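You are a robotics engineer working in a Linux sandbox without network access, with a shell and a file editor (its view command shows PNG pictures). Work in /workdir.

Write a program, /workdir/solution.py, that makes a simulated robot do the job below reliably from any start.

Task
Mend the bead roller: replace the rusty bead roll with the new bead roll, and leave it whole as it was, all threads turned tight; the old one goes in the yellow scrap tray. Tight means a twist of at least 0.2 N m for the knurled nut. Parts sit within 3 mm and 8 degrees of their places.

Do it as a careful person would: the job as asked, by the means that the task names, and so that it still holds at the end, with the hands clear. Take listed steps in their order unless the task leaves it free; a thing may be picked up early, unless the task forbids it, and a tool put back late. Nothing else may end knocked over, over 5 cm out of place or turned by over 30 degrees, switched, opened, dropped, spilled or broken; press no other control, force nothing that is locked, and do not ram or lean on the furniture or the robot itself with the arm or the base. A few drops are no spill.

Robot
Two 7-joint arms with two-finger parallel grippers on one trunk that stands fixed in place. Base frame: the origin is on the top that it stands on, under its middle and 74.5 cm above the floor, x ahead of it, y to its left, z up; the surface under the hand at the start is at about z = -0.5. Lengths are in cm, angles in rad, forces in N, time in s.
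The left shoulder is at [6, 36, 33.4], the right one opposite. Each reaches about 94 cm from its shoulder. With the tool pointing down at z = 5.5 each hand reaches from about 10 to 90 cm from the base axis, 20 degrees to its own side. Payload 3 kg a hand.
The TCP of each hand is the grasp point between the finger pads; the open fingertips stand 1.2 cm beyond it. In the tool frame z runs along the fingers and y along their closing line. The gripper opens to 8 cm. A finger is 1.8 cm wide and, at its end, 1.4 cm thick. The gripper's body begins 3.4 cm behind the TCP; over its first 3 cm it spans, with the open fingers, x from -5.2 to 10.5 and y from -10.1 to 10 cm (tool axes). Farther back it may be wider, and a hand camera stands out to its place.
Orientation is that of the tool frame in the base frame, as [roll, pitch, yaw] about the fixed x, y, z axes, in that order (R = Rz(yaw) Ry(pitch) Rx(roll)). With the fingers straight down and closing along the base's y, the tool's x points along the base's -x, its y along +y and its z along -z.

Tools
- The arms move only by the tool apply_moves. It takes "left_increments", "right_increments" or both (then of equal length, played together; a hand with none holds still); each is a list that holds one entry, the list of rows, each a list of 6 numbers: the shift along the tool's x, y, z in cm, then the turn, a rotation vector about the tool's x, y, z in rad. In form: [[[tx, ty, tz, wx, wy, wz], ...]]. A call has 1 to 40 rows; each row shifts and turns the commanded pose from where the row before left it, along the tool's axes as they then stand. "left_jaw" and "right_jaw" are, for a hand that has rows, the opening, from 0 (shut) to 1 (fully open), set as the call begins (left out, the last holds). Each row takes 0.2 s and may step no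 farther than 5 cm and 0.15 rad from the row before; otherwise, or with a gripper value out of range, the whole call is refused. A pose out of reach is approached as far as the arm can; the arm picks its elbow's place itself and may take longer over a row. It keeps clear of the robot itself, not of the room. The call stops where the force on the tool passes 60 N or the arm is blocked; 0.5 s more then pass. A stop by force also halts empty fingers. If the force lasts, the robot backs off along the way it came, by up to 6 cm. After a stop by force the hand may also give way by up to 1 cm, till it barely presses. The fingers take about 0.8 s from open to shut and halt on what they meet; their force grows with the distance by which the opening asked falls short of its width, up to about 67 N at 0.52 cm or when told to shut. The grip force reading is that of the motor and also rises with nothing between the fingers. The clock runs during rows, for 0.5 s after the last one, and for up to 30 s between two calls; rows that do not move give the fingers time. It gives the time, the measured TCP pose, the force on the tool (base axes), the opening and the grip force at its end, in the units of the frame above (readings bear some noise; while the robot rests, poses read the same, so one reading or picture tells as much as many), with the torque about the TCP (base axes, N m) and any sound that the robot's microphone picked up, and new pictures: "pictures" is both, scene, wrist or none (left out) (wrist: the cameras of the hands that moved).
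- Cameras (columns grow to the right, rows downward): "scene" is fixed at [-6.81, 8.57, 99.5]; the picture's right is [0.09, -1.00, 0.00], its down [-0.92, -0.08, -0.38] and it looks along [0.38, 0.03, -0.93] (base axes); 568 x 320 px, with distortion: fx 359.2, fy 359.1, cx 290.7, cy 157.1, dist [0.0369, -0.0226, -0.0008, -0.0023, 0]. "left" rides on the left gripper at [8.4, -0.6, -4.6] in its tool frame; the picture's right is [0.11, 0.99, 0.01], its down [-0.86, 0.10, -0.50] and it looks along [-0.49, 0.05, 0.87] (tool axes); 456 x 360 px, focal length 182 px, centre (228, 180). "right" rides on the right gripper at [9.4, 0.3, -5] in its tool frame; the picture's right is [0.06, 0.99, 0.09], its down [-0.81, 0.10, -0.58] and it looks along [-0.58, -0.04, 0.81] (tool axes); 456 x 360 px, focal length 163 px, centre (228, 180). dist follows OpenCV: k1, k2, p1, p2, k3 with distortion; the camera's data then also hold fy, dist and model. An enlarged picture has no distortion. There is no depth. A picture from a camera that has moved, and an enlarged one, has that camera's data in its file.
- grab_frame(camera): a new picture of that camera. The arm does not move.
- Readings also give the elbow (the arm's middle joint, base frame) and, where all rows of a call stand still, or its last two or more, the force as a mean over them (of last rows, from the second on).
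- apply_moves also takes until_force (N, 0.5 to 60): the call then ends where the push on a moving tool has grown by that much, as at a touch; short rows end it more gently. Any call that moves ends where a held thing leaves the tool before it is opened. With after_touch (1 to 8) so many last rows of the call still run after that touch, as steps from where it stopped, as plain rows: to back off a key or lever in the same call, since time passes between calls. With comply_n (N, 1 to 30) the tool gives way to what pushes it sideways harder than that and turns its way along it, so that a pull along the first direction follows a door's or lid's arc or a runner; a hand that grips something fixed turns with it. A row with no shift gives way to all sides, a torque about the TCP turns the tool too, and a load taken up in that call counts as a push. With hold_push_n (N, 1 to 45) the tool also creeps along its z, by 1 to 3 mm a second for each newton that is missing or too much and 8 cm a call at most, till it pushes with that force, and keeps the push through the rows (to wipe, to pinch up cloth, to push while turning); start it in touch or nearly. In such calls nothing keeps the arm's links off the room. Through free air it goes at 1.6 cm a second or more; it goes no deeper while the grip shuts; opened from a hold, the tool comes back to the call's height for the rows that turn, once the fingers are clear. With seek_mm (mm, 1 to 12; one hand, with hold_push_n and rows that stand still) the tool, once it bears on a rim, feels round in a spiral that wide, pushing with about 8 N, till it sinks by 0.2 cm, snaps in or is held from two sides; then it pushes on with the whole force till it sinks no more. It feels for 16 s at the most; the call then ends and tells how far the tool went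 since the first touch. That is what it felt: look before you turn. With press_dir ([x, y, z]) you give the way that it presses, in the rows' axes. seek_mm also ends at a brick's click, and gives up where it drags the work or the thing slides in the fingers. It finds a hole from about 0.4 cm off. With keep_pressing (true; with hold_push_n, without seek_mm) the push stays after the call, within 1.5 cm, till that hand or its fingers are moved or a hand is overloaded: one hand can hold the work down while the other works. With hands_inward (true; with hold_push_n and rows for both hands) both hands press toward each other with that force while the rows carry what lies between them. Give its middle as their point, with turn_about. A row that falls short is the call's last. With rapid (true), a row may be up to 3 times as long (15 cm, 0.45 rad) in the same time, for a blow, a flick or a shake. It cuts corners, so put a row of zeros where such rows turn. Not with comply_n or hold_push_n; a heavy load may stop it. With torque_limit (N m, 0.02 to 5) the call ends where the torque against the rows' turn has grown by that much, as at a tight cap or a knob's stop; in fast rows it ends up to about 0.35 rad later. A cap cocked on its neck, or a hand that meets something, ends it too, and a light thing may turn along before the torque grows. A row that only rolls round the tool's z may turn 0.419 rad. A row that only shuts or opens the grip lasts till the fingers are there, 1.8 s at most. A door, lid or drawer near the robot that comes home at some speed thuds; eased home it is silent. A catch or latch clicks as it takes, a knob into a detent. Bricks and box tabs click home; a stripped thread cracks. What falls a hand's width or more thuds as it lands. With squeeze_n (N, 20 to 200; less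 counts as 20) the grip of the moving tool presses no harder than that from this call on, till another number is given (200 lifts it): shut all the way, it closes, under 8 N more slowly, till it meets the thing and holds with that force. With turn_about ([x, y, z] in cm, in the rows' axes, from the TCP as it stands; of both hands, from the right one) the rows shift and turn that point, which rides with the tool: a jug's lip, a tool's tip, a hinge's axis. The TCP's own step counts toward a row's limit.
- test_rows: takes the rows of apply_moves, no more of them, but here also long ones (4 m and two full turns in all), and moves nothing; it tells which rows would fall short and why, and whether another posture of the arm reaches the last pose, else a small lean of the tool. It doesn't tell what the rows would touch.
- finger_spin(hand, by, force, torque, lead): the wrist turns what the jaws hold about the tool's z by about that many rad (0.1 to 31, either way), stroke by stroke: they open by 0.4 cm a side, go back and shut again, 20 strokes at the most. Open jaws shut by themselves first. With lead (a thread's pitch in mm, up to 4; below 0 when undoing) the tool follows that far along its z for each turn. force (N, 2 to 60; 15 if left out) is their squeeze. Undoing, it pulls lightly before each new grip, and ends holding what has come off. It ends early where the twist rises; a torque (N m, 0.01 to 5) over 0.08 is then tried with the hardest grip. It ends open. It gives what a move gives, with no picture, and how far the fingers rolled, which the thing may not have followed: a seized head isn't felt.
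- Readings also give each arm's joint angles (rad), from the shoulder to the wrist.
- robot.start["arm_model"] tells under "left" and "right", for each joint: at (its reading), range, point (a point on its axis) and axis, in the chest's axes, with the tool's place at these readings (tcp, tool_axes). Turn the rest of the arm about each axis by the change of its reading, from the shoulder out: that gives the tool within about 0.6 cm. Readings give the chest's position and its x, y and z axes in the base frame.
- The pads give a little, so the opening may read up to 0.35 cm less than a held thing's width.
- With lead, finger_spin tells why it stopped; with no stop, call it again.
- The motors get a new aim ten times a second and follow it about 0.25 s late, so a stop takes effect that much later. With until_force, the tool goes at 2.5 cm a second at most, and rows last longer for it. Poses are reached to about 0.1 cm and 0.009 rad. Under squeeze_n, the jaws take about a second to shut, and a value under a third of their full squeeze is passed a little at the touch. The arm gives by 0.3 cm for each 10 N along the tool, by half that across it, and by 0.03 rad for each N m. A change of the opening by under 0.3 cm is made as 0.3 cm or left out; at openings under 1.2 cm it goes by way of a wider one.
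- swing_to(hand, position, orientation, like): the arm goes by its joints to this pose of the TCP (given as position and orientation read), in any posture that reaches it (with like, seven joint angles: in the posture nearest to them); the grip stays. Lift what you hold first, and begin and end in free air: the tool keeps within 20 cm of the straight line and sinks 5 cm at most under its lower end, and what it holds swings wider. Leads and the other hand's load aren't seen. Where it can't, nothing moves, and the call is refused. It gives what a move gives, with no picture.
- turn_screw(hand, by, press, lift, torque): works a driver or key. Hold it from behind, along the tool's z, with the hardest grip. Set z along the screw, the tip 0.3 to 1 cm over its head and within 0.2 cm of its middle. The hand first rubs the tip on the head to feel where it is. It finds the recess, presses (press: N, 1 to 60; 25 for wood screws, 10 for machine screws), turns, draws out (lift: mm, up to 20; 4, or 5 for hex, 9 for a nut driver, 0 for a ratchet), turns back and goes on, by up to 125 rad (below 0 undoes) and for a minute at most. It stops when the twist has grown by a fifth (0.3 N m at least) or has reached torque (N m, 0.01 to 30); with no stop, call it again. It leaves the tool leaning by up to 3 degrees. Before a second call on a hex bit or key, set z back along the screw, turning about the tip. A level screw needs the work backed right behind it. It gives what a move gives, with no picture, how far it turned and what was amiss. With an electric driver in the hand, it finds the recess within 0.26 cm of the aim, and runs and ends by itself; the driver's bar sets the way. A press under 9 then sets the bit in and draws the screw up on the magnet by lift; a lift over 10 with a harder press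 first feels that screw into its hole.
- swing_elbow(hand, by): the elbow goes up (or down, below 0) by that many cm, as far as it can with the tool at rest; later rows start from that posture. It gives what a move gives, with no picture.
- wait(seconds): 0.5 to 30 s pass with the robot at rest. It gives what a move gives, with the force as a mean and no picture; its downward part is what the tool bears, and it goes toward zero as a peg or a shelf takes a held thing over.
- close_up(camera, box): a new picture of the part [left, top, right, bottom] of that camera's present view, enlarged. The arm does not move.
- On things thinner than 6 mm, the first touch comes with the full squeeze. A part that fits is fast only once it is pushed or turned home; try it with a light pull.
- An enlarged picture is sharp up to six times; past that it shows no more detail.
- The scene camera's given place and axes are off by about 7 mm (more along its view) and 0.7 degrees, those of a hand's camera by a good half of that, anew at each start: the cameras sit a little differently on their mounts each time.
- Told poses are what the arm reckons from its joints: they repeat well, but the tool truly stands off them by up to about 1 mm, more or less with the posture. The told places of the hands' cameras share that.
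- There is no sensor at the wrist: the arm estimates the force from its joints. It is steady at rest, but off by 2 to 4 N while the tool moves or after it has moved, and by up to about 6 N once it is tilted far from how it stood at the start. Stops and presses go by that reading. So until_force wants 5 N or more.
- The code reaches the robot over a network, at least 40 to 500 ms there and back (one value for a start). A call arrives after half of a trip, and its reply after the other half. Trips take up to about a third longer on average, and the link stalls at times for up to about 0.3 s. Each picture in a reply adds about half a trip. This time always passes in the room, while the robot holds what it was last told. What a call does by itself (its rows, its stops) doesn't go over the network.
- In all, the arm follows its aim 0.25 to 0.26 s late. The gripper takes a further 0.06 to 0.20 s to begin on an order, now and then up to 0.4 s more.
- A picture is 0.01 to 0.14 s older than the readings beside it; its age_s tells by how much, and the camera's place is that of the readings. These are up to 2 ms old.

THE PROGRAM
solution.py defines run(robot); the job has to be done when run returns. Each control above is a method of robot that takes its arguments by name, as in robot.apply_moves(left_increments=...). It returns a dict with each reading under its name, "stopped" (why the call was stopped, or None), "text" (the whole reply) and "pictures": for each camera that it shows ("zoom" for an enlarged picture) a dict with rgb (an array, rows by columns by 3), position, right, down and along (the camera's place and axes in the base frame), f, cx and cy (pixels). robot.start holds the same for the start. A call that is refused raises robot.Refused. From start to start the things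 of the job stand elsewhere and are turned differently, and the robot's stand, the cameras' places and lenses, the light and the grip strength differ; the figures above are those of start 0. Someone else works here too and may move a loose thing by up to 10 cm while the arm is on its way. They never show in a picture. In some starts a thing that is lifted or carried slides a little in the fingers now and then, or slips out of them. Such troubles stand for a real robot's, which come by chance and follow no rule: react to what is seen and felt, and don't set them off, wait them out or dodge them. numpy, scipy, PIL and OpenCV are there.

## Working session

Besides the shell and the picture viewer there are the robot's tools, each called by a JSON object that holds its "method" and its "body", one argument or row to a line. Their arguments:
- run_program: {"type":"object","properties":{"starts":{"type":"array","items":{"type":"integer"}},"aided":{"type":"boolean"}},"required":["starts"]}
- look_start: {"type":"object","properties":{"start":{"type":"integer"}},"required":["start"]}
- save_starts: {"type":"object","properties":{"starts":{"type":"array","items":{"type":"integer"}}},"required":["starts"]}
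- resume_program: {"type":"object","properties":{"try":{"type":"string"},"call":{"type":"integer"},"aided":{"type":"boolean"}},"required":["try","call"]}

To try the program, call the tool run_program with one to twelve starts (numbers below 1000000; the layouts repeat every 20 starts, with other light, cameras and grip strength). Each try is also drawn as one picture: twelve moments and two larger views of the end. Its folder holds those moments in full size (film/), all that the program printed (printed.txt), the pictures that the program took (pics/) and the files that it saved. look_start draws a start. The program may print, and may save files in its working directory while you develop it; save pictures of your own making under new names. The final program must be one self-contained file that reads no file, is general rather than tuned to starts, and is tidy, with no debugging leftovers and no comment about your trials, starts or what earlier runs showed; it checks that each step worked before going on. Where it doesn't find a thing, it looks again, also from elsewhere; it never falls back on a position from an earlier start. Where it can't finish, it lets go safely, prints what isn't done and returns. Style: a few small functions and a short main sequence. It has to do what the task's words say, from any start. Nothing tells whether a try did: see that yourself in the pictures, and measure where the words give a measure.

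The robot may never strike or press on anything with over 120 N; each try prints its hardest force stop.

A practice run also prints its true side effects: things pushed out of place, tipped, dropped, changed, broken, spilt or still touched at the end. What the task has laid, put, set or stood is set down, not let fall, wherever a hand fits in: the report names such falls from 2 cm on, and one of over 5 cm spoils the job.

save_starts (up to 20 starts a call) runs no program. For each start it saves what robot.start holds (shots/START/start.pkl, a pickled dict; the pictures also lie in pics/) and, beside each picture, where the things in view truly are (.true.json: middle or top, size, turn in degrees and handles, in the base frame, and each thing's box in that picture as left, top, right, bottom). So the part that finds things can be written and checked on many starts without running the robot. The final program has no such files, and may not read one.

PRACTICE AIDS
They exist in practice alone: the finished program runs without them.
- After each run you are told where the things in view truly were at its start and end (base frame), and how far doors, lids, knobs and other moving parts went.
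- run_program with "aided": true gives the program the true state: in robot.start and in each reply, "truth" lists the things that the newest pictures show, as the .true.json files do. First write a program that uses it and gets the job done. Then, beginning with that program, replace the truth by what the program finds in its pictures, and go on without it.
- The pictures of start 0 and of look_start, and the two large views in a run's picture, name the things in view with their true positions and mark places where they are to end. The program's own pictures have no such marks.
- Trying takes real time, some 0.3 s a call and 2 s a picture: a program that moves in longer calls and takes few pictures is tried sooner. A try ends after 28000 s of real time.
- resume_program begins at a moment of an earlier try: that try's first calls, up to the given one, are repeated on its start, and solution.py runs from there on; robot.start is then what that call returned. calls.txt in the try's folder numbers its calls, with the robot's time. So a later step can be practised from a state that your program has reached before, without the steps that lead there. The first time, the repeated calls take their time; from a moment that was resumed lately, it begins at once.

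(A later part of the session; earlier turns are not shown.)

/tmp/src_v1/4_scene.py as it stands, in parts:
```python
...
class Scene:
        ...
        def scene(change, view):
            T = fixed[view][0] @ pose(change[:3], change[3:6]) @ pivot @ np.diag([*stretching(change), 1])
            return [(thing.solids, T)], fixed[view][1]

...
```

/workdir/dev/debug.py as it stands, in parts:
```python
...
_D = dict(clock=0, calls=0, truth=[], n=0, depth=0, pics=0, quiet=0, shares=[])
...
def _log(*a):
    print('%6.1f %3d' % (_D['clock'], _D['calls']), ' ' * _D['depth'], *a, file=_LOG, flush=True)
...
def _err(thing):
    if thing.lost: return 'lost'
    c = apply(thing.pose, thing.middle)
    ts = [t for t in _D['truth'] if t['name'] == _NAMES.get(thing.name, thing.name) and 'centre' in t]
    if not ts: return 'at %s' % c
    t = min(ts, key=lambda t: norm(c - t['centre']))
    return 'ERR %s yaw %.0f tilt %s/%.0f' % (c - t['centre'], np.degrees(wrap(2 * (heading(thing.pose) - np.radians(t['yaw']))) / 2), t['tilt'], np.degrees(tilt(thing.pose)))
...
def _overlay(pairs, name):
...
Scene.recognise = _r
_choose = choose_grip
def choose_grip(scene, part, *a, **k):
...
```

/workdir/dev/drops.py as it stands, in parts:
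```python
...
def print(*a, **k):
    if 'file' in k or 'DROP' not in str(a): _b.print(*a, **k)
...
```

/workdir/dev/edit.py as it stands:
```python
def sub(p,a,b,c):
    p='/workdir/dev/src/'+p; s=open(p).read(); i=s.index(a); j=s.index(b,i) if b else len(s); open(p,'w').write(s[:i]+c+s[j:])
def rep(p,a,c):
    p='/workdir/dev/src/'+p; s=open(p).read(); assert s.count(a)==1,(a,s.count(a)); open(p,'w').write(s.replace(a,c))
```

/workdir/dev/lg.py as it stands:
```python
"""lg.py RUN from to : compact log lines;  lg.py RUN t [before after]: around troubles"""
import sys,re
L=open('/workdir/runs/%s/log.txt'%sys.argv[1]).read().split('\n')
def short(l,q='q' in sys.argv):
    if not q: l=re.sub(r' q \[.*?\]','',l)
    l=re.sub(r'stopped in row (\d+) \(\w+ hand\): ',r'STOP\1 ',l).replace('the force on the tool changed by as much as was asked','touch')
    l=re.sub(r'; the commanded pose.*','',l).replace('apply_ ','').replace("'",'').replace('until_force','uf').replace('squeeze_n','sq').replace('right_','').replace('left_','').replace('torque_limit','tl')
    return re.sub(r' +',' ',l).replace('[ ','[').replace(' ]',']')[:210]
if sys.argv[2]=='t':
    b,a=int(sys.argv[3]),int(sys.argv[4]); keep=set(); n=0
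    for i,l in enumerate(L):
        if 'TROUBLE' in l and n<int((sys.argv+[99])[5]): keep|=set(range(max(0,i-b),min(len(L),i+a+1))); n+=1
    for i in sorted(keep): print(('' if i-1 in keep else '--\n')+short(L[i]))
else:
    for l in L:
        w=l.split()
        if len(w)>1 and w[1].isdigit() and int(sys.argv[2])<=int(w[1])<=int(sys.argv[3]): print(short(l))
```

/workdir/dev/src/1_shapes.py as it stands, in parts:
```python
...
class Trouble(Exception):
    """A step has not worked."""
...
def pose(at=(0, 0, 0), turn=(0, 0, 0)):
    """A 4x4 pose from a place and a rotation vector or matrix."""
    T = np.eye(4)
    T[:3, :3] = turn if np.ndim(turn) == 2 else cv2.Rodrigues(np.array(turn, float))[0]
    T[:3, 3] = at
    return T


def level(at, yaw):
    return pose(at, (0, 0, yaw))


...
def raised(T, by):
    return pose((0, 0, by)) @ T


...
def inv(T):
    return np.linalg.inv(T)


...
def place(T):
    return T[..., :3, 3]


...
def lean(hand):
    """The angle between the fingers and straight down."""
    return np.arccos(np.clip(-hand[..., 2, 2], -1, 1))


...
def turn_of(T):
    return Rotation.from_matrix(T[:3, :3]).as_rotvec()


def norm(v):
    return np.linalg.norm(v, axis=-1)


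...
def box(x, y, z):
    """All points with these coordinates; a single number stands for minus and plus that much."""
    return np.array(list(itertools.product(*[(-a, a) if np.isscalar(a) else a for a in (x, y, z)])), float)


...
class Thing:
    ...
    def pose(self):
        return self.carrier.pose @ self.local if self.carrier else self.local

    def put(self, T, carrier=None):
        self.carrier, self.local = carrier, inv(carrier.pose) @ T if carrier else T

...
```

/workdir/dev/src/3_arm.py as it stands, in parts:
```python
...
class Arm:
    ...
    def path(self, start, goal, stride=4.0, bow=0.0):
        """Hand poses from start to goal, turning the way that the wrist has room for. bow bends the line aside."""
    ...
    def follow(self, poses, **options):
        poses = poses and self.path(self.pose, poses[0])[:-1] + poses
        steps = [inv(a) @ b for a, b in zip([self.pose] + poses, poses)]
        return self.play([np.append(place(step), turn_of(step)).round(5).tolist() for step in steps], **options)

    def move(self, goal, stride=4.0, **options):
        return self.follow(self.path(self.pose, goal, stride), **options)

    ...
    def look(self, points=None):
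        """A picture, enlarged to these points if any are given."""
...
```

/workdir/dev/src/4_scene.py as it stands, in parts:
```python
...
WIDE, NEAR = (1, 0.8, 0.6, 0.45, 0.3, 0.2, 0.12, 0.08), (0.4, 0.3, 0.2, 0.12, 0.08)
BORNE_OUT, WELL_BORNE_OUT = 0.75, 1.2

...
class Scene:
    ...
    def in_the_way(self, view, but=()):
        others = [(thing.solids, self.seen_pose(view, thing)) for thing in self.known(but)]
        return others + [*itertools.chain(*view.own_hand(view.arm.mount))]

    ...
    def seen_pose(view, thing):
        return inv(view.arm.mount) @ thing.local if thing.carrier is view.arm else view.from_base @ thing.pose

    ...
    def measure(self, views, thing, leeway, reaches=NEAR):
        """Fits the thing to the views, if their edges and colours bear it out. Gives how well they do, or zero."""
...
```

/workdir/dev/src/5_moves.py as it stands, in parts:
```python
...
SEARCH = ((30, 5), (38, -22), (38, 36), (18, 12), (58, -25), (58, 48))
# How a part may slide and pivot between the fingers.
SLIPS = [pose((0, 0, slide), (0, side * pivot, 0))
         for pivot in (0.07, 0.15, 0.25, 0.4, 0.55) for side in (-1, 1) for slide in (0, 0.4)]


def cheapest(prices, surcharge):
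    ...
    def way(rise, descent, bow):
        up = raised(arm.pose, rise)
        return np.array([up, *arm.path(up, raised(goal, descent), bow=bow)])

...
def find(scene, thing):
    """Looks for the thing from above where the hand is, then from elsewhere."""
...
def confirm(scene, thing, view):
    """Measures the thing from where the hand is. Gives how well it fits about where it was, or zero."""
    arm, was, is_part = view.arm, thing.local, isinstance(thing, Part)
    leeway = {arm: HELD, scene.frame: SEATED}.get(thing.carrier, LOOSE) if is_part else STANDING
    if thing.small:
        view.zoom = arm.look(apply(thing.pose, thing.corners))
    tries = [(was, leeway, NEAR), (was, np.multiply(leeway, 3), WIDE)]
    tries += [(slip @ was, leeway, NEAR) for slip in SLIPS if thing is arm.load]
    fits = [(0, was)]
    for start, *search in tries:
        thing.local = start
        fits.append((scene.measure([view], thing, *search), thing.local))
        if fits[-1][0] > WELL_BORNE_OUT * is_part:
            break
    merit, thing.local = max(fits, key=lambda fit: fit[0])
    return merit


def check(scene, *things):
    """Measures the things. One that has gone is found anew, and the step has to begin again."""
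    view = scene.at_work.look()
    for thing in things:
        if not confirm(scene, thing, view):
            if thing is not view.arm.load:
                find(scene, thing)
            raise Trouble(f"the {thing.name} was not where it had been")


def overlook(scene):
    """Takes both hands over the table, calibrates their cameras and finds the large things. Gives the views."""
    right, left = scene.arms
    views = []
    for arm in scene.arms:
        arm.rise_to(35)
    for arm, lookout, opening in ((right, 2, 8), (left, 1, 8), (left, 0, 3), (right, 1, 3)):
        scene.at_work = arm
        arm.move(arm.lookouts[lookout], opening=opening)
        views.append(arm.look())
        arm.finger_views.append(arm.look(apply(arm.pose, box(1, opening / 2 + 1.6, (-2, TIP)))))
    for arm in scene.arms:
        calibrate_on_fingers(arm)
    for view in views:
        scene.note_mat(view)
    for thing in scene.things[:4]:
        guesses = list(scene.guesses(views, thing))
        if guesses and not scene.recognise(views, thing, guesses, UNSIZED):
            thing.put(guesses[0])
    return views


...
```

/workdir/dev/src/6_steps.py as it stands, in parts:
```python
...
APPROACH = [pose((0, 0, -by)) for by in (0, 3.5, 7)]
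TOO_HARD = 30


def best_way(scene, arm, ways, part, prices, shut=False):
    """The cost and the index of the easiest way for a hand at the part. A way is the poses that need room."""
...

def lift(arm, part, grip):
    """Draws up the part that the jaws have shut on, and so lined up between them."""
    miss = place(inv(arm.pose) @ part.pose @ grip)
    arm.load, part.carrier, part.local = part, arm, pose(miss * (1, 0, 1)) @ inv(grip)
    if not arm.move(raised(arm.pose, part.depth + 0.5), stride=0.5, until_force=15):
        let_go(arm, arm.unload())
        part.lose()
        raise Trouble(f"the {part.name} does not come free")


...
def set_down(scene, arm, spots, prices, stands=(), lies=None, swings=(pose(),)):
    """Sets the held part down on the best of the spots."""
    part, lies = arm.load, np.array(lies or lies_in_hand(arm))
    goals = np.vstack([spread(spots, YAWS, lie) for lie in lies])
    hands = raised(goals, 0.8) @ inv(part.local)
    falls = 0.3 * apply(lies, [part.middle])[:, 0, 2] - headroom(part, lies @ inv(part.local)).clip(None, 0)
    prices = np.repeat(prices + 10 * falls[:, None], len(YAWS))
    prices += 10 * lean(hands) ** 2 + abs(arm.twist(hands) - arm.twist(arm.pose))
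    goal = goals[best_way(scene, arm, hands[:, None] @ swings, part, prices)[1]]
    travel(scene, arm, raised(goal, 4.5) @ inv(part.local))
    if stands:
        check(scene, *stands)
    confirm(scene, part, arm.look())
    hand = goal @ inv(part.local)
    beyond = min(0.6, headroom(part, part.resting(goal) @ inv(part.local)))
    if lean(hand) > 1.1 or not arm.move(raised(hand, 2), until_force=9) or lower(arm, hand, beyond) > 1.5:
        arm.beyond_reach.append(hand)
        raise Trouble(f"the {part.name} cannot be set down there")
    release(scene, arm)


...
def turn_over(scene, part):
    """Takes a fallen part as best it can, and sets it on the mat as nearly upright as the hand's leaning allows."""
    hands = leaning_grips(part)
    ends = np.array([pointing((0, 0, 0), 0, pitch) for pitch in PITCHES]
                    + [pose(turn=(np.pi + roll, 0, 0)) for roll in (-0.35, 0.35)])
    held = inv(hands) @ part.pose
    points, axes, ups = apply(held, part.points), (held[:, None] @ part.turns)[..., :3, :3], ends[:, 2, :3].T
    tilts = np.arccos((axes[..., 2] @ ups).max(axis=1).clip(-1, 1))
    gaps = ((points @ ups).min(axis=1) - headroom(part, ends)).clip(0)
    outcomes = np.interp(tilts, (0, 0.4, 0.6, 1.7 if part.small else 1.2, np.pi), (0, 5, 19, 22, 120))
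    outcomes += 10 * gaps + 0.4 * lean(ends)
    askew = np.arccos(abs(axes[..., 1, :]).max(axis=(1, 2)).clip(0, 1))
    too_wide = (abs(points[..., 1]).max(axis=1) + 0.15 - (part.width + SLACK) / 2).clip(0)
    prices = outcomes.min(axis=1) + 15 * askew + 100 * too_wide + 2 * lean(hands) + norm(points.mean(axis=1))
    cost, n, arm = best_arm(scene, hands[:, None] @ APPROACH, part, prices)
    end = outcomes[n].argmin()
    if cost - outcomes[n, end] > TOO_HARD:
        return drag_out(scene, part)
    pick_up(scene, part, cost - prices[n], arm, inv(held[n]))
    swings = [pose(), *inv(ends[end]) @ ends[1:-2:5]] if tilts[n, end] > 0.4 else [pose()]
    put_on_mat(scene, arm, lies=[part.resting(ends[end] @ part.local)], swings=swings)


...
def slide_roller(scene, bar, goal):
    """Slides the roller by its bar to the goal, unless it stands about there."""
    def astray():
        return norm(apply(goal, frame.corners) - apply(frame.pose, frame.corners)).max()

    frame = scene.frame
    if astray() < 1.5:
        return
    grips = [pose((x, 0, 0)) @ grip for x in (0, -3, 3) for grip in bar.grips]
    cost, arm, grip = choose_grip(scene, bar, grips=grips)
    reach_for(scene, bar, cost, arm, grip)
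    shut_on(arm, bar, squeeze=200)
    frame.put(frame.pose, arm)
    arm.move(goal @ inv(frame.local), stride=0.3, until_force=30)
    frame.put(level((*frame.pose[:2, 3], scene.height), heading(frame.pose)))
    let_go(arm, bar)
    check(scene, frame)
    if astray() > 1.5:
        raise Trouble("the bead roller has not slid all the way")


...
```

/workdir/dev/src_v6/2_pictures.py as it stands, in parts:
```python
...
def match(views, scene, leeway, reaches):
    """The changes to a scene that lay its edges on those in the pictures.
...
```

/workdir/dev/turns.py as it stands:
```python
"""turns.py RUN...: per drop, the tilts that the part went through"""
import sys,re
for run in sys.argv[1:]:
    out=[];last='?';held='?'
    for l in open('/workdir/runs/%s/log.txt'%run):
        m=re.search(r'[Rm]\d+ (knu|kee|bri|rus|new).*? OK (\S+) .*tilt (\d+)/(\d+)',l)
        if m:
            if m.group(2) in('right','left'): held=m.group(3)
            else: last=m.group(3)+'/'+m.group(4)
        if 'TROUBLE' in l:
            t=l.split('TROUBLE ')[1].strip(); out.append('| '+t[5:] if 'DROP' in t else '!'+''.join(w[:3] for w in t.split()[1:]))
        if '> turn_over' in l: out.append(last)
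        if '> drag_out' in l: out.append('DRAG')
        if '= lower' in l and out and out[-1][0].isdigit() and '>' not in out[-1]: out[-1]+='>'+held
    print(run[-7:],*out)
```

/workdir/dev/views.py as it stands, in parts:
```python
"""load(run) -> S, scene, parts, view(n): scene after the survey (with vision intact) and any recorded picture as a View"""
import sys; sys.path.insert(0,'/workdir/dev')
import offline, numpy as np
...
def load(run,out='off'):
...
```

```bash
cd /workdir && cat > dev/merits.py <<'E'
import sys,glob,re,collections,numpy as np
good=collections.defaultdict(list); bad=[]
for pat in sys.argv[1:]:
  for d in sorted(glob.glob('/workdir/runs/%s*'%pat)):
    best={}
    for l in open(d+'/log.txt'):
        m=re.match(r'\s*\S+\s+(\d+)\s+m\d+ (.*) OK (\S+)\s+sc \[(.*?)\] d .*ERR \[(.*?)\] yaw (\S+)',l)
        if m:
            sc=np.fromstring(m[4],sep=' '); e=np.linalg.norm(np.fromstring(m[5],sep=' ')); k=(int(m[1]),m[2],{'-':'loose','bead':'seat'}.get(m[3],'held'))
            best[k]=max(best.get(k,(0,)),(sc@(1,.45),*sc,e))
    for (n,name,c),v in best.items():
        if v[3]>0.8: bad.append('%s %d %s %s e%.2f c%.2f err %.1f'%(d[-11:].replace('_start','/'),n,name,c,*v[1:]))
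        else: good[name,c].append(v)
for k,v in sorted(good.items()):
    v=np.array(v); print(k,len(v),'merit',np.sort(v[:,0])[:4].round(2),'p5 %.2f'%np.percentile(v[:,0],5),'colour',np.sort(v[:,2])[:4])
print('\n'.join(b for b in bad if 'tray' not in b))
E
python3 dev/merits.py 033 034 036 037
```

```text
('bead roller', 'loose') 1721 merit [0.75 0.78 0.79 0.88] p5 1.10 colour [0.49 0.52 0.52 0.52]
('bridge bar', 'held') 175 merit [1.21 1.26 1.27 1.3 ] p5 1.32 colour [1. 1. 1. 1.]
('bridge bar', 'loose') 321 merit [1.16 1.26 1.31 1.32] p5 1.40 colour [0.99 1.   1.   1.  ]
('bridge bar', 'seat') 186 merit [1.21 1.21 1.22 1.22] p5 1.24 colour [0.92 0.93 0.93 0.93]
('keeper', 'held') 305 merit [0.8  0.85 0.9  1.05] p5 1.33 colour [1. 1. 1. 1.]
('keeper', 'loose') 507 merit [0.81 0.85 0.95 1.02] p5 1.29 colour [0.83 0.86 0.86 0.86]
('keeper', 'seat') 254 merit [1.08 1.2  1.21 1.23] p5 1.26 colour [0.27 0.79 0.8  0.81]
('knurled nut', 'held') 272 merit [1.15 1.16 1.17 1.18] p5 1.20 colour [1. 1. 1. 1.]
('knurled nut', 'loose') 301 merit [0.75 0.76 0.81 0.82] p5 1.07 colour [0.6  0.64 0.64 0.69]
('knurled nut', 'seat') 408 merit [0.94 1.01 1.03 1.07] p5 1.21 colour [0.36 0.45 0.45 0.47]
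('new roll', 'held') 110 merit [0.77 0.86 0.96 0.98] p5 1.07 colour [1. 1. 1. 1.]
('new roll', 'loose') 175 merit [0.78 0.79 0.8  0.8 ] p5 1.02 colour [0.04 0.04 0.04 0.04]
('new roll', 'seat') 37 merit [0.76 0.83 0.85 1.16] p5 0.84 colour [0.04 0.04 0.04 0.89]
('roll rest', 'loose') 78 merit [1.04 1.06 1.09 1.1 ] p5 1.10 colour [0.39 0.44 0.55 0.55]
('rusty roll', 'held') 40 merit [1.22 1.23 1.23 1.24] p5 1.23 colour [1. 1. 1. 1.]
('rusty roll', 'loose') 88 merit [0.81 0.86 0.9  0.93] p5 0.97 colour [0.1  0.19 0.43 0.48]
('rusty roll', 'seat') 88 merit [0.81 0.84 0.85 0.88] p5 0.99 colour [0.1  0.15 0.46 0.51]
('scrap tray', 'loose') 48 merit [0.79 0.82 0.84 0.86] p5 0.84 colour [0.55 0.67 0.71 0.95]
034/61 88 knurled nut loose e0.76 c1.00 err 17.9
034/61 91 knurled nut loose e0.84 c1.00 err 17.9
034/61 205 knurled nut loose e0.77 c0.98 err 5.5
034/61 208 knurled nut loose e0.83 c0.76 err 5.5
034/61 284 knurled nut loose e0.75 c1.00 err 5.4
034/61 287 knurled nut loose e0.80 c0.96 err 5.4
034/61 374 knurled nut loose e0.37 c0.92 err 4.5
034/61 398 knurled nut loose e0.76 c0.99 err 5.3
034/61 401 knurled nut loose e0.82 c0.92 err 5.3
034/61 512 knurled nut loose e0.72 c0.95 err 5.4
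034/61 515 knurled nut loose e0.78 c0.98 err 5.4
034/61 526 knurled nut loose e0.35 c0.92 err 4.6
034/61 550 knurled nut loose e0.70 c1.00 err 5.4
034/61 553 knurled nut loose e0.74 c1.00 err 5.5
034/61 564 knurled nut loose e0.34 c0.94 err 4.4
034/61 588 knurled nut loose e0.71 c0.88 err 4.9
034/61 591 knurled nut loose e0.66 c0.87 err 4.8
034/61 640 knurled nut loose e0.34 c0.94 err 4.5
034/61 664 knurled nut loose e0.74 c0.99 err 5.3
034/61 667 knurled nut loose e0.81 c0.93 err 5.3
034/61 716 knurled nut loose e0.34 c0.90 err 4.5
034/61 743 knurled nut loose e0.75 c1.00 err 5.1
034/61 746 knurled nut loose e0.78 c1.00 err 5.1
034/61 757 knurled nut loose e0.39 c0.89 err 1.1
034/61 795 knurled nut loose e0.36 c0.95 err 0.9
034/61 833 knurled nut loose e0.35 c0.94 err 4.3
034/61 857 knurled nut loose e0.77 c1.00 err 5.1
034/61 860 knurled nut loose e0.79 c0.92 err 5.1
034/61 871 knurled nut loose e0.35 c0.90 err 0.9
034/61 950 knurled nut loose e0.39 c0.93 err 1.0
034/61 1012 knurled nut loose e0.70 c1.00 err 5.4
034/61 1015 knurled nut loose e0.77 c0.99 err 5.3
034/61 1088 knurled nut loose e0.68 c1.00 err 5.2
034/61 1091 knurled nut loose e0.70 c0.99 err 5.3
034/61 1143 knurled nut loose e0.34 c0.92 err 4.4
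034/61 1167 knurled nut loose e0.72 c1.00 err 5.2
034/61 1170 knurled nut loose e0.75 c1.00 err 5.2
034/61 1181 knurled nut loose e0.36 c0.90 err 4.6
034/61 1209 knurled nut loose e0.71 c0.89 err 5.0
034/61 1212 knurled nut loose e0.67 c0.92 err 5.0
034/61 1261 knurled nut loose e0.34 c0.93 err 4.6
034/61 1285 knurled nut loose e0.75 c0.99 err 5.5
034/61 1288 knurled nut loose e0.82 c0.98 err 5.5
034/61 1340 knurled nut loose e0.36 c0.93 err 4.5
034/61 1364 knurled nut loose e0.70 c1.00 err 5.3
034/61 1367 knurled nut loose e0.76 c0.99 err 5.3
034/61 1378 knurled nut loose e0.37 c0.93 err 4.5
034/61 1402 knurled nut loose e0.76 c0.99 err 5.4
034/61 1405 knurled nut loose e0.75 c0.98 err 5.5
034/61 1416 knurled nut loose e0.37 c0.90 err 0.9
034/61 1478 knurled nut loose e0.69 c1.00 err 5.6
034/61 1481 knurled nut loose e0.80 c0.98 err 5.5
034/61 1517 knurled nut loose e0.83 c0.87 err 5.3
034/61 1520 knurled nut loose e0.87 c0.83 err 5.3
036/76 94 knurled nut loose e0.64 c0.92 err 13.6
036/76 97 knurled nut loose e0.75 c0.88 err 13.5
036/76 473 keeper held e0.45 c1.00 err 1.0
036/76 589 rusty roll held e0.73 c1.00 err 1.8
036/76 593 rusty roll loose e0.52 c0.76 err 1.3
036/77 99 knurled nut loose e0.79 c0.97 err 14.5
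036/77 102 knurled nut loose e0.35 c1.00 err 14.5
036/78 253 keeper held e0.62 c1.00 err 1.2
036/78 258 keeper loose e0.66 c0.88 err 1.1
036/79 223 keeper loose e0.95 c1.00 err 16.8
036/79 226 keeper loose e0.88 c0.99 err 16.7
036/79 254 keeper loose e0.93 c0.98 err 16.6
036/79 257 keeper loose e0.92 c0.99 err 16.6
036/79 263 keeper held e0.48 c1.00 err 1.4
036/79 284 keeper held e0.61 c1.00 err 1.3
036/80 220 bridge bar loose e0.79 c1.00 err 2.0
036/80 222 bridge bar loose e0.80 c1.00 err 1.9
036/80 227 bridge bar held e0.69 c1.00 err 1.9
036/80 231 bridge bar loose e0.75 c0.95 err 2.0
036/82 369 keeper loose e0.93 c0.99 err 11.4
036/82 372 keeper loose e0.90 c0.99 err 11.3
037/89 293 keeper loose e0.88 c1.00 err 7.0
037/89 296 keeper loose e0.93 c1.00 err 7.0
037/90 240 bridge bar loose e0.49 c0.69 err 5.6
037/90 245 bridge bar held e0.68 c1.00 err 5.7
037/90 247 bridge bar held e0.58 c1.00 err 5.8
037/90 253 bridge bar held e0.43 c1.00 err 5.7
037/90 257 bridge bar loose e0.51 c0.69 err 5.5
```

```bash
cd /workdir && python3 dev/lg.py 037_start89 205 216 | grep -v " NO \|> lower\|> lift" | cut -c1-160 | awk '!/ m[0-9]/ || c[$2]++<2'; python3 dev/lg.py 037_start89 t 3 0 1| cut -c1-160; echo; n=$(grep "bar has not gone" runs/037_start87/log.txt | head -1 | awk '{print $2}');  python3 dev/lg.py 037_start87 $((n-7)) $n | cut -c1-160; python3 dev/turns.py 037_start87
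```

```text
 426.7 205 R052 new roll OK 2 2 ERR [-0. -0.01 0.01] yaw 0 tilt 151/4 0.6s [0.84 1.] [0.36 0.6]
 426.7 205 = inspect 1.0
 426.7 205 grip 37.9 left [23.78 44.33 1.89] in part [-2.62 -0.04 0.23] lean 0.56 twist -0.13 strain 1.51 clear 0.08 2.4s
 426.7 205 > turn_over new roll
 426.7 205 > reach_for new roll left
 443.6 206 . l 24 {jaw: 0.54} [29.82 39.64 7.02] F [1.8 0.6 0.7] Mz 0.12 w 4.37 
 443.6 207 m053 roll rest OK - sc [0.84 0.81] d [-0.02 0.2 0.02] [0.0, 0.0, 0.019] ERR [-0.12 0.05 0.03] yaw 0 tilt 0/0 0.1s
 443.6 207 m054 new roll OK - sc [0.87 1.] d [-0.09 0.05 0.03] [-0.0, 0.002, 0.001] ERR [-0.09 0.03 0.05] yaw 0 tilt 151/4 0.0s
 446.4 208 . l 4 {uf: 9} [27.42 41.49 4.38] F [1.8 1.4 0.2] Mz 0.13 w 4.37 
 446.4 209 m055 roll rest OK - sc [0.88 0.72] d [-0.03 0.01 -0.] [0.0, 0.0, -0.001] ERR [-0.15 0.06 0.03] yaw 0 tilt 0/0 0.1s
 446.4 209 m056 new roll OK - sc [0.83 1.] d [-0. -0. 0.] [-0.0, 0.003, 0.001] ERR [-0.09 0.03 0.05] yaw 1 tilt 151/4 0.0s
 449.3 210 . l 8 {uf: 9} [25.76 42.73 2.29] F [1.6 1.6 0.5] Mz 0.15 w 4.37 
 450.6 211 . l 1 {sq: 45, jaw: 0.0} [25.79 42.74 2.23] F [1.5 1.5 0.6] Mz 0.23 w 1.51 
 452.6 212 . l 6 {uf: 15} [25.8 42.71 5.21] F [1.7 1.4 -2.3] Mz 0.14 w 1.51 
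 452.6 212 > put_on_mat left
 455.6 213 . l 10 [56.34 50.93 6.85] F [1.2 2. 0.9] Mz 0.11 w 1.15 
 455.6 214 m057 new roll OK left sc [0.3 1.] d [-0.17 0. 0.18] [0.0, 0.035, -0.001] ERR [-0.5 -0.06 2.12] yaw -0 tilt 130/5 0.1s
 455.6 214 m058 new roll OK left sc [0.31 1.] d [-0.81 -0.01 -0.03] [0.0, 0.032, -0.002] ERR [0.09 -0.08 1.8] yaw -0 tilt 130/5 0.1s
 455.6 214 !! TROUBLE the new roll cannot be set down there
 455.6 214 > put_on_mat left
 458.3 215 . l 2 [58.91 51.05 10.14] F [2. 1.8 -5.6] Mz 0.01 w 1.15 
 458.3 216 m079 new roll OK left sc [0.5 1.] d [-0.02 -0. 0.03] [0.0, 0.009, 0.001] ERR [-0.13 -0.12 -0.09] yaw -0 tilt 129/28 0.1s
 458.3 216 m080 new roll OK left sc [0.8 1.] d [-0.17 0. -0.] [0.003, 0.192, -0.009] ERR [-0.01 -0.12 -0.17] yaw -1 tilt 129/38 0.1s
--
 381.7 183 . l 6 {uf: 15} [30.43 40.81 5.91] F [0.8 0.8 -6.1] Mz -0.18 w 3.13 
 381.7 183 > guide_in left new roll
 384.5 184 . l 19 [31.01 39.22 11.72] F [0.7 -0.1 -1.3] Mz -0.26 w 0.0 STOP4 the held thing left the tool
 384.5 184 !! TROUBLE the new roll slipped out of the fingers

1093.8 485 . r 16 [26.12 9.4 15.22] F [1.2 0.7 -4.3] Mz 0.02 w 2.81 
1093.8 486 m112 bead roller OK - sc [0.88 1.] d [-0.03 -0. 0.] [0.0, 0.0, 0.001] ERR [-0.07 0.02 -0.07] yaw 0 tilt 0/0 0.1s
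1093.8 486 m113 bridge bar OK right sc [0.85 1.] d [0.01 0. 0.04] [0.0, 0.001, -0.004] ERR [0.02 0.01 -0.06] yaw -0 tilt 0/0 0.0s
1096.0 487 . r 5 {uf: 9} [26.04 9.39 13.13] F [0.5 0.2 -2.6] Mz 0.01 w 2.81 
1096.0 488 m114 bead roller OK - sc [0.85 1.] d [-0.01 -0.01 0.] [0.0, 0.0, -0.001] ERR [-0.08 0.01 -0.07] yaw 0 tilt 0/0 0.1s
1096.0 488 m115 bridge bar OK right sc [0.86 1.] d [0.11 -0. -0.02] [0.0, 0.002, -0.001] ERR [0.07 -0.11 -0.05] yaw 0 tilt 0/0 0.0s
1097.5 489 . r 2 {uf: 9} [25.97 9.47 12.32] F [0. 0.6 -3.3] Mz 0.03 w 2.81 
1097.5 490 m116 bead roller OK - sc [0.84 1.] d [-0.01 -0.04 0.01] [0.0, 0.0, 0.001] ERR [-0.09 -0.03 -0.06] yaw 0 tilt 0/0 0.1s
1097.5 490 > lower right
1099.4 491 . r 15 {uf: 6} [25.99 9.5 11.85] F [0. 0.7 -3.6] Mz -0.05 w 2.81 STOP4 touch
1099.4 491 = lower 1.565
1099.4 491 = guide_in 0.0
1101.3 492 . r 6 [25.98 9.52 14.35] F [1.1 0.5 -4.4] Mz 0.06 w 2.81 
1101.3 492 !! TROUBLE the bridge bar has not gone home
1101.3 492 > put_on_mat right
start87 !newrolslioutofthefin !bribarhasnotgonhom
```

```bash
cd /workdir && python3 - <<'E'
import sys; sys.path.insert(0,'/workdir/dev')
from edit import *
p='6_steps.py'
rep(p,'''    arm.move(goal @ inv(frame.local), stride=0.3, until_force=30)
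''','''    way = arm.path(arm.pose, goal @ inv(frame.local), stride=0.3)
    arm.follow([raised(hand, 0.4) for hand in [arm.pose, *way]] + way[-1:], until_force=50)
''')
rep(p,'"""Slides the roller by its bar to the goal, unless it stands about there."""','"""Takes most of the roller\'s weight by its bar and slides it to the goal, unless it stands about there."""')
rep(p,'''    goal = goals[best_way(scene, arm, hands[:, None] @ swings, part, prices)[1]]
''','''    ways = np.hstack([hands[:, None] @ swings, ELBOW_ROOM @ hands[:, None]])
    goal = goals[best_way(scene, arm, ways, part, prices)[1]]
''')
rep(p,'''TOO_HARD = 30
''','''ELBOW_ROOM = [pose(shift) for shift in box(0.7, 0.7, [0])]
TOO_HARD = 30
''')
rep(p,'''    lift(arm, part, grip)
    return arm
''','''    lift(arm, part, grip)
    confirm(scene, part, arm.look())
    return arm
''')
rep(p,'''+ 2 * lean(hands) + norm(points.mean(axis=1))
''','''+ 2 * lean(hands) + norm(points.mean(axis=1)) ** 1.6
''')
p='5_moves.py'
rep(p,'''    fits = [(0, was)]
''','''    if is_part and not (thing.small or thing.carrier is scene.frame):
        tries += [(was @ pose(shift), np.multiply(leeway, 3), WIDE) for shift in LENGTHWISE]
    fits = [(0, was)]
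''')
rep(p,'''# How a part may slide and pivot between the fingers.
''','''# How a part may slide and pivot between the fingers, and shifts that leave a long part looking much the same.
''')
rep(p,''' for slide in (0, 0.4)]
''',''' for slide in (0, 0.4)]
LENGTHWISE = [(side * far, 0, 0) for far in (1.5, 3, 4.5, 6, 7.5, 9) for side in (-1, 1)]
''')
sub(p,'def check(','def overlook(','''def check(scene, *things):
    """Measures the things. One that has gone is found anew, and the step has to begin again."""
    view = scene.at_work.look()
    for thing in things:
        was, there = place(thing.pose), confirm(scene, thing, view)
        if not there and thing is not view.arm.load:
            find(scene, thing)
        if not there or norm(place(thing.pose) - was) > 1.5:
            raise Trouble(f"the {thing.name} was not where it had been")


''')
rep('4_scene.py','BORNE_OUT, WELL_BORNE_OUT = 0.75, 1.2','BORNE_OUT, WELL_BORNE_OUT = 0.75, 1.27')
E
cat > /tmp/t2.py <<'E'
import sys,re; sys.path.insert(0,'/workdir/dev')
import views, numpy as np, cv2
def truthpose(S,part,t):
    return S.level(t['centre'],np.radians(t['yaw']))@S.pose(-part.middle)
for run,ns in (('037_start90',[240,238,245,247]),('037_start87',[486,488]),('036_start80',[220,222])):
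    S,scene,(nuts,bar,keepers,old,new),view=views.load(run)
    for p in nuts+[old,new]+keepers: p.put(None)
    for n in ns:
        for sh in (0,2,-3.7,5.6,-8):
            for a in scene.arms: a.load=None
            v=view(n); t=[t for t in v.truth if t['name']=='bridge bar'][0]; T=truthpose(S,bar,t); held=v.opening<3.2
            v.arm.pose=v.hand; bar.put(T@S.pose((sh,0,0)),v.arm if held else None); v.arm.load=bar if held else None
            m=S.confirm(scene,bar,v); print('%.2f:%.1f'%(m,S.norm(S.place(bar.pose-T))),end='  ')
        print(run,n,held)
E
python3 /tmp/t2.py
```

```text
1.43:0.1  1.43:0.1  1.43:0.1  1.43:0.1  1.43:0.1  037_start90 240 False
1.43:0.0  1.43:0.1  1.43:0.1  1.43:0.1  1.43:0.1  037_start90 238 False
1.41:0.0  1.41:0.0  1.41:0.0  1.41:0.0  1.41:0.0  037_start90 245 True
1.39:0.1  1.37:0.1  1.43:0.1  1.42:0.1  1.41:0.1  037_start90 247 True
1.29:0.1  1.25:0.1  1.19:0.8  1.26:0.1  1.26:0.1  037_start87 486 True
1.32:0.1  1.30:0.2  1.18:0.7  1.36:0.1  1.30:0.2  037_start87 488 True
1.43:0.0  1.29:2.0  1.28:3.7  1.29:2.0  1.28:4.7  036_start80 220 False
1.42:0.0  1.42:0.0  1.31:3.7  1.42:0.0  1.27:5.0  036_start80 222 False
```

```bash
cd /workdir && python3 - <<'E'
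import sys; sys.path.insert(0,'/workdir/dev')
from edit import *
p='5_moves.py'
rep(p,'for far in (1.5, 3, 4.5, 6, 7.5, 9) for','for far in range(1, 10) for')
sub(p,'    fits = [(0, was)]','def check(','''    merit, best = 0, was
    for start, *search in tries:
        thing.local = start
        fit = scene.measure([view], thing, *search)
        if fit > merit + 0.03:
            merit, best = fit, thing.local
        if merit > WELL_BORNE_OUT * is_part:
            break
    thing.local = best
    return merit


''')
rep('4_scene.py','BORNE_OUT, WELL_BORNE_OUT = 0.75, 1.27','BORNE_OUT, WELL_BORNE_OUT = 0.75, 1.36')
# quieter debug log: one line per confirm
s=open('/workdir/dev/debug.py').read()
s=s.replace('''_choose = choose_grip''','''_confirm = confirm
def confirm(scene, thing, view):
    before = thing.local.copy(); t = _time.process_time(); _D['quiet'] += 1; _D['tries'] = []
    try: ok = _confirm(scene, thing, view)
    finally: _D['quiet'] -= 1
    _D['n'] += 1; k = [n for n, x in enumerate(_D['tries']) if x[0] == round(float(ok), 2)][0]; d = inv(before) @ thing.local
    _log('m%03d' % _D['n'], thing.name, 'OK' if ok else 'NO', getattr(thing.carrier, 'name', '-')[:5], 'sc', _D['tries'][k][1], 'd', place(thing.local) - place(before), np.round(turn_of(d), 3).tolist(), _err(thing), '#%d' % k, '%.1fs' % (_time.process_time() - t))
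    _overlay([(view.zoom, [(thing.solids, scene.seen_pose(view.zoom, thing))] + scene.in_the_way(view.zoom, [thing]))], 'm%03d.jpg' % _D['n'])
    return ok
_choose = choose_grip''')
open('/workdir/dev/debug.py','w').write(s)
E
grep -n "fit = \|def fit" dev/src/*.py; sed -i 's/        fit = scene.measure(\[view\], thing, \*search)/        score = scene.measure([view], thing, *search)/; s/        if fit > merit + 0.03:/        if score > merit + 0.03:/; s/            merit, best = fit, thing.local/            merit, best = score, thing.local/' dev/src/5_moves.py; python3 /tmp/t2.py; cat dev/dryall.sh
```

```text
dev/src/5_moves.py:119:        fit = scene.measure([view], thing, *search)
dev/src/6_steps.py:323:def fit(scene, part):
1.43:0.1  1.43:0.1  1.43:0.1  1.43:0.1  1.43:0.1  037_start90 240 False
1.43:0.0  1.43:0.1  1.43:0.1  1.43:0.1  1.43:0.1  037_start90 238 False
1.41:0.0  1.41:0.0  1.41:0.0  1.41:0.0  1.41:0.0  037_start90 245 True
1.39:0.1  1.41:0.1  1.43:0.1  1.38:0.1  1.41:0.1  037_start90 247 True
1.35:0.1  1.27:0.1  1.25:0.1  1.26:0.1  1.26:0.1  037_start87 486 True
1.32:0.1  1.31:0.2  1.31:0.2  1.36:0.1  1.30:0.2  037_start87 488 True
1.43:0.0  1.42:0.0  1.42:0.1  1.42:0.1  1.42:0.1  036_start80 220 False
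1.42:0.0  1.42:0.0  1.42:0.0  1.42:0.0  1.42:0.0  036_start80 222 False
cd /workdir; (python3 dev/dry.py off 034_start60 034_start61 034_start62 034_start63 034_start64 034_start65 034_start66 034_start67 034_start68 034_start69 > /tmp/d1.txt 2>&1 &  python3 dev/dry.py off2 034_start70 034_start71 035_start72 035_start73 035_start74 035_start75 035_start76 035_start77 035_start78 035_start79 > /tmp/d2.txt 2>&1; wait); cat /tmp/d1.txt /tmp/d2.txt | sed 's/  */ /g' | tail -${1:-20}
```

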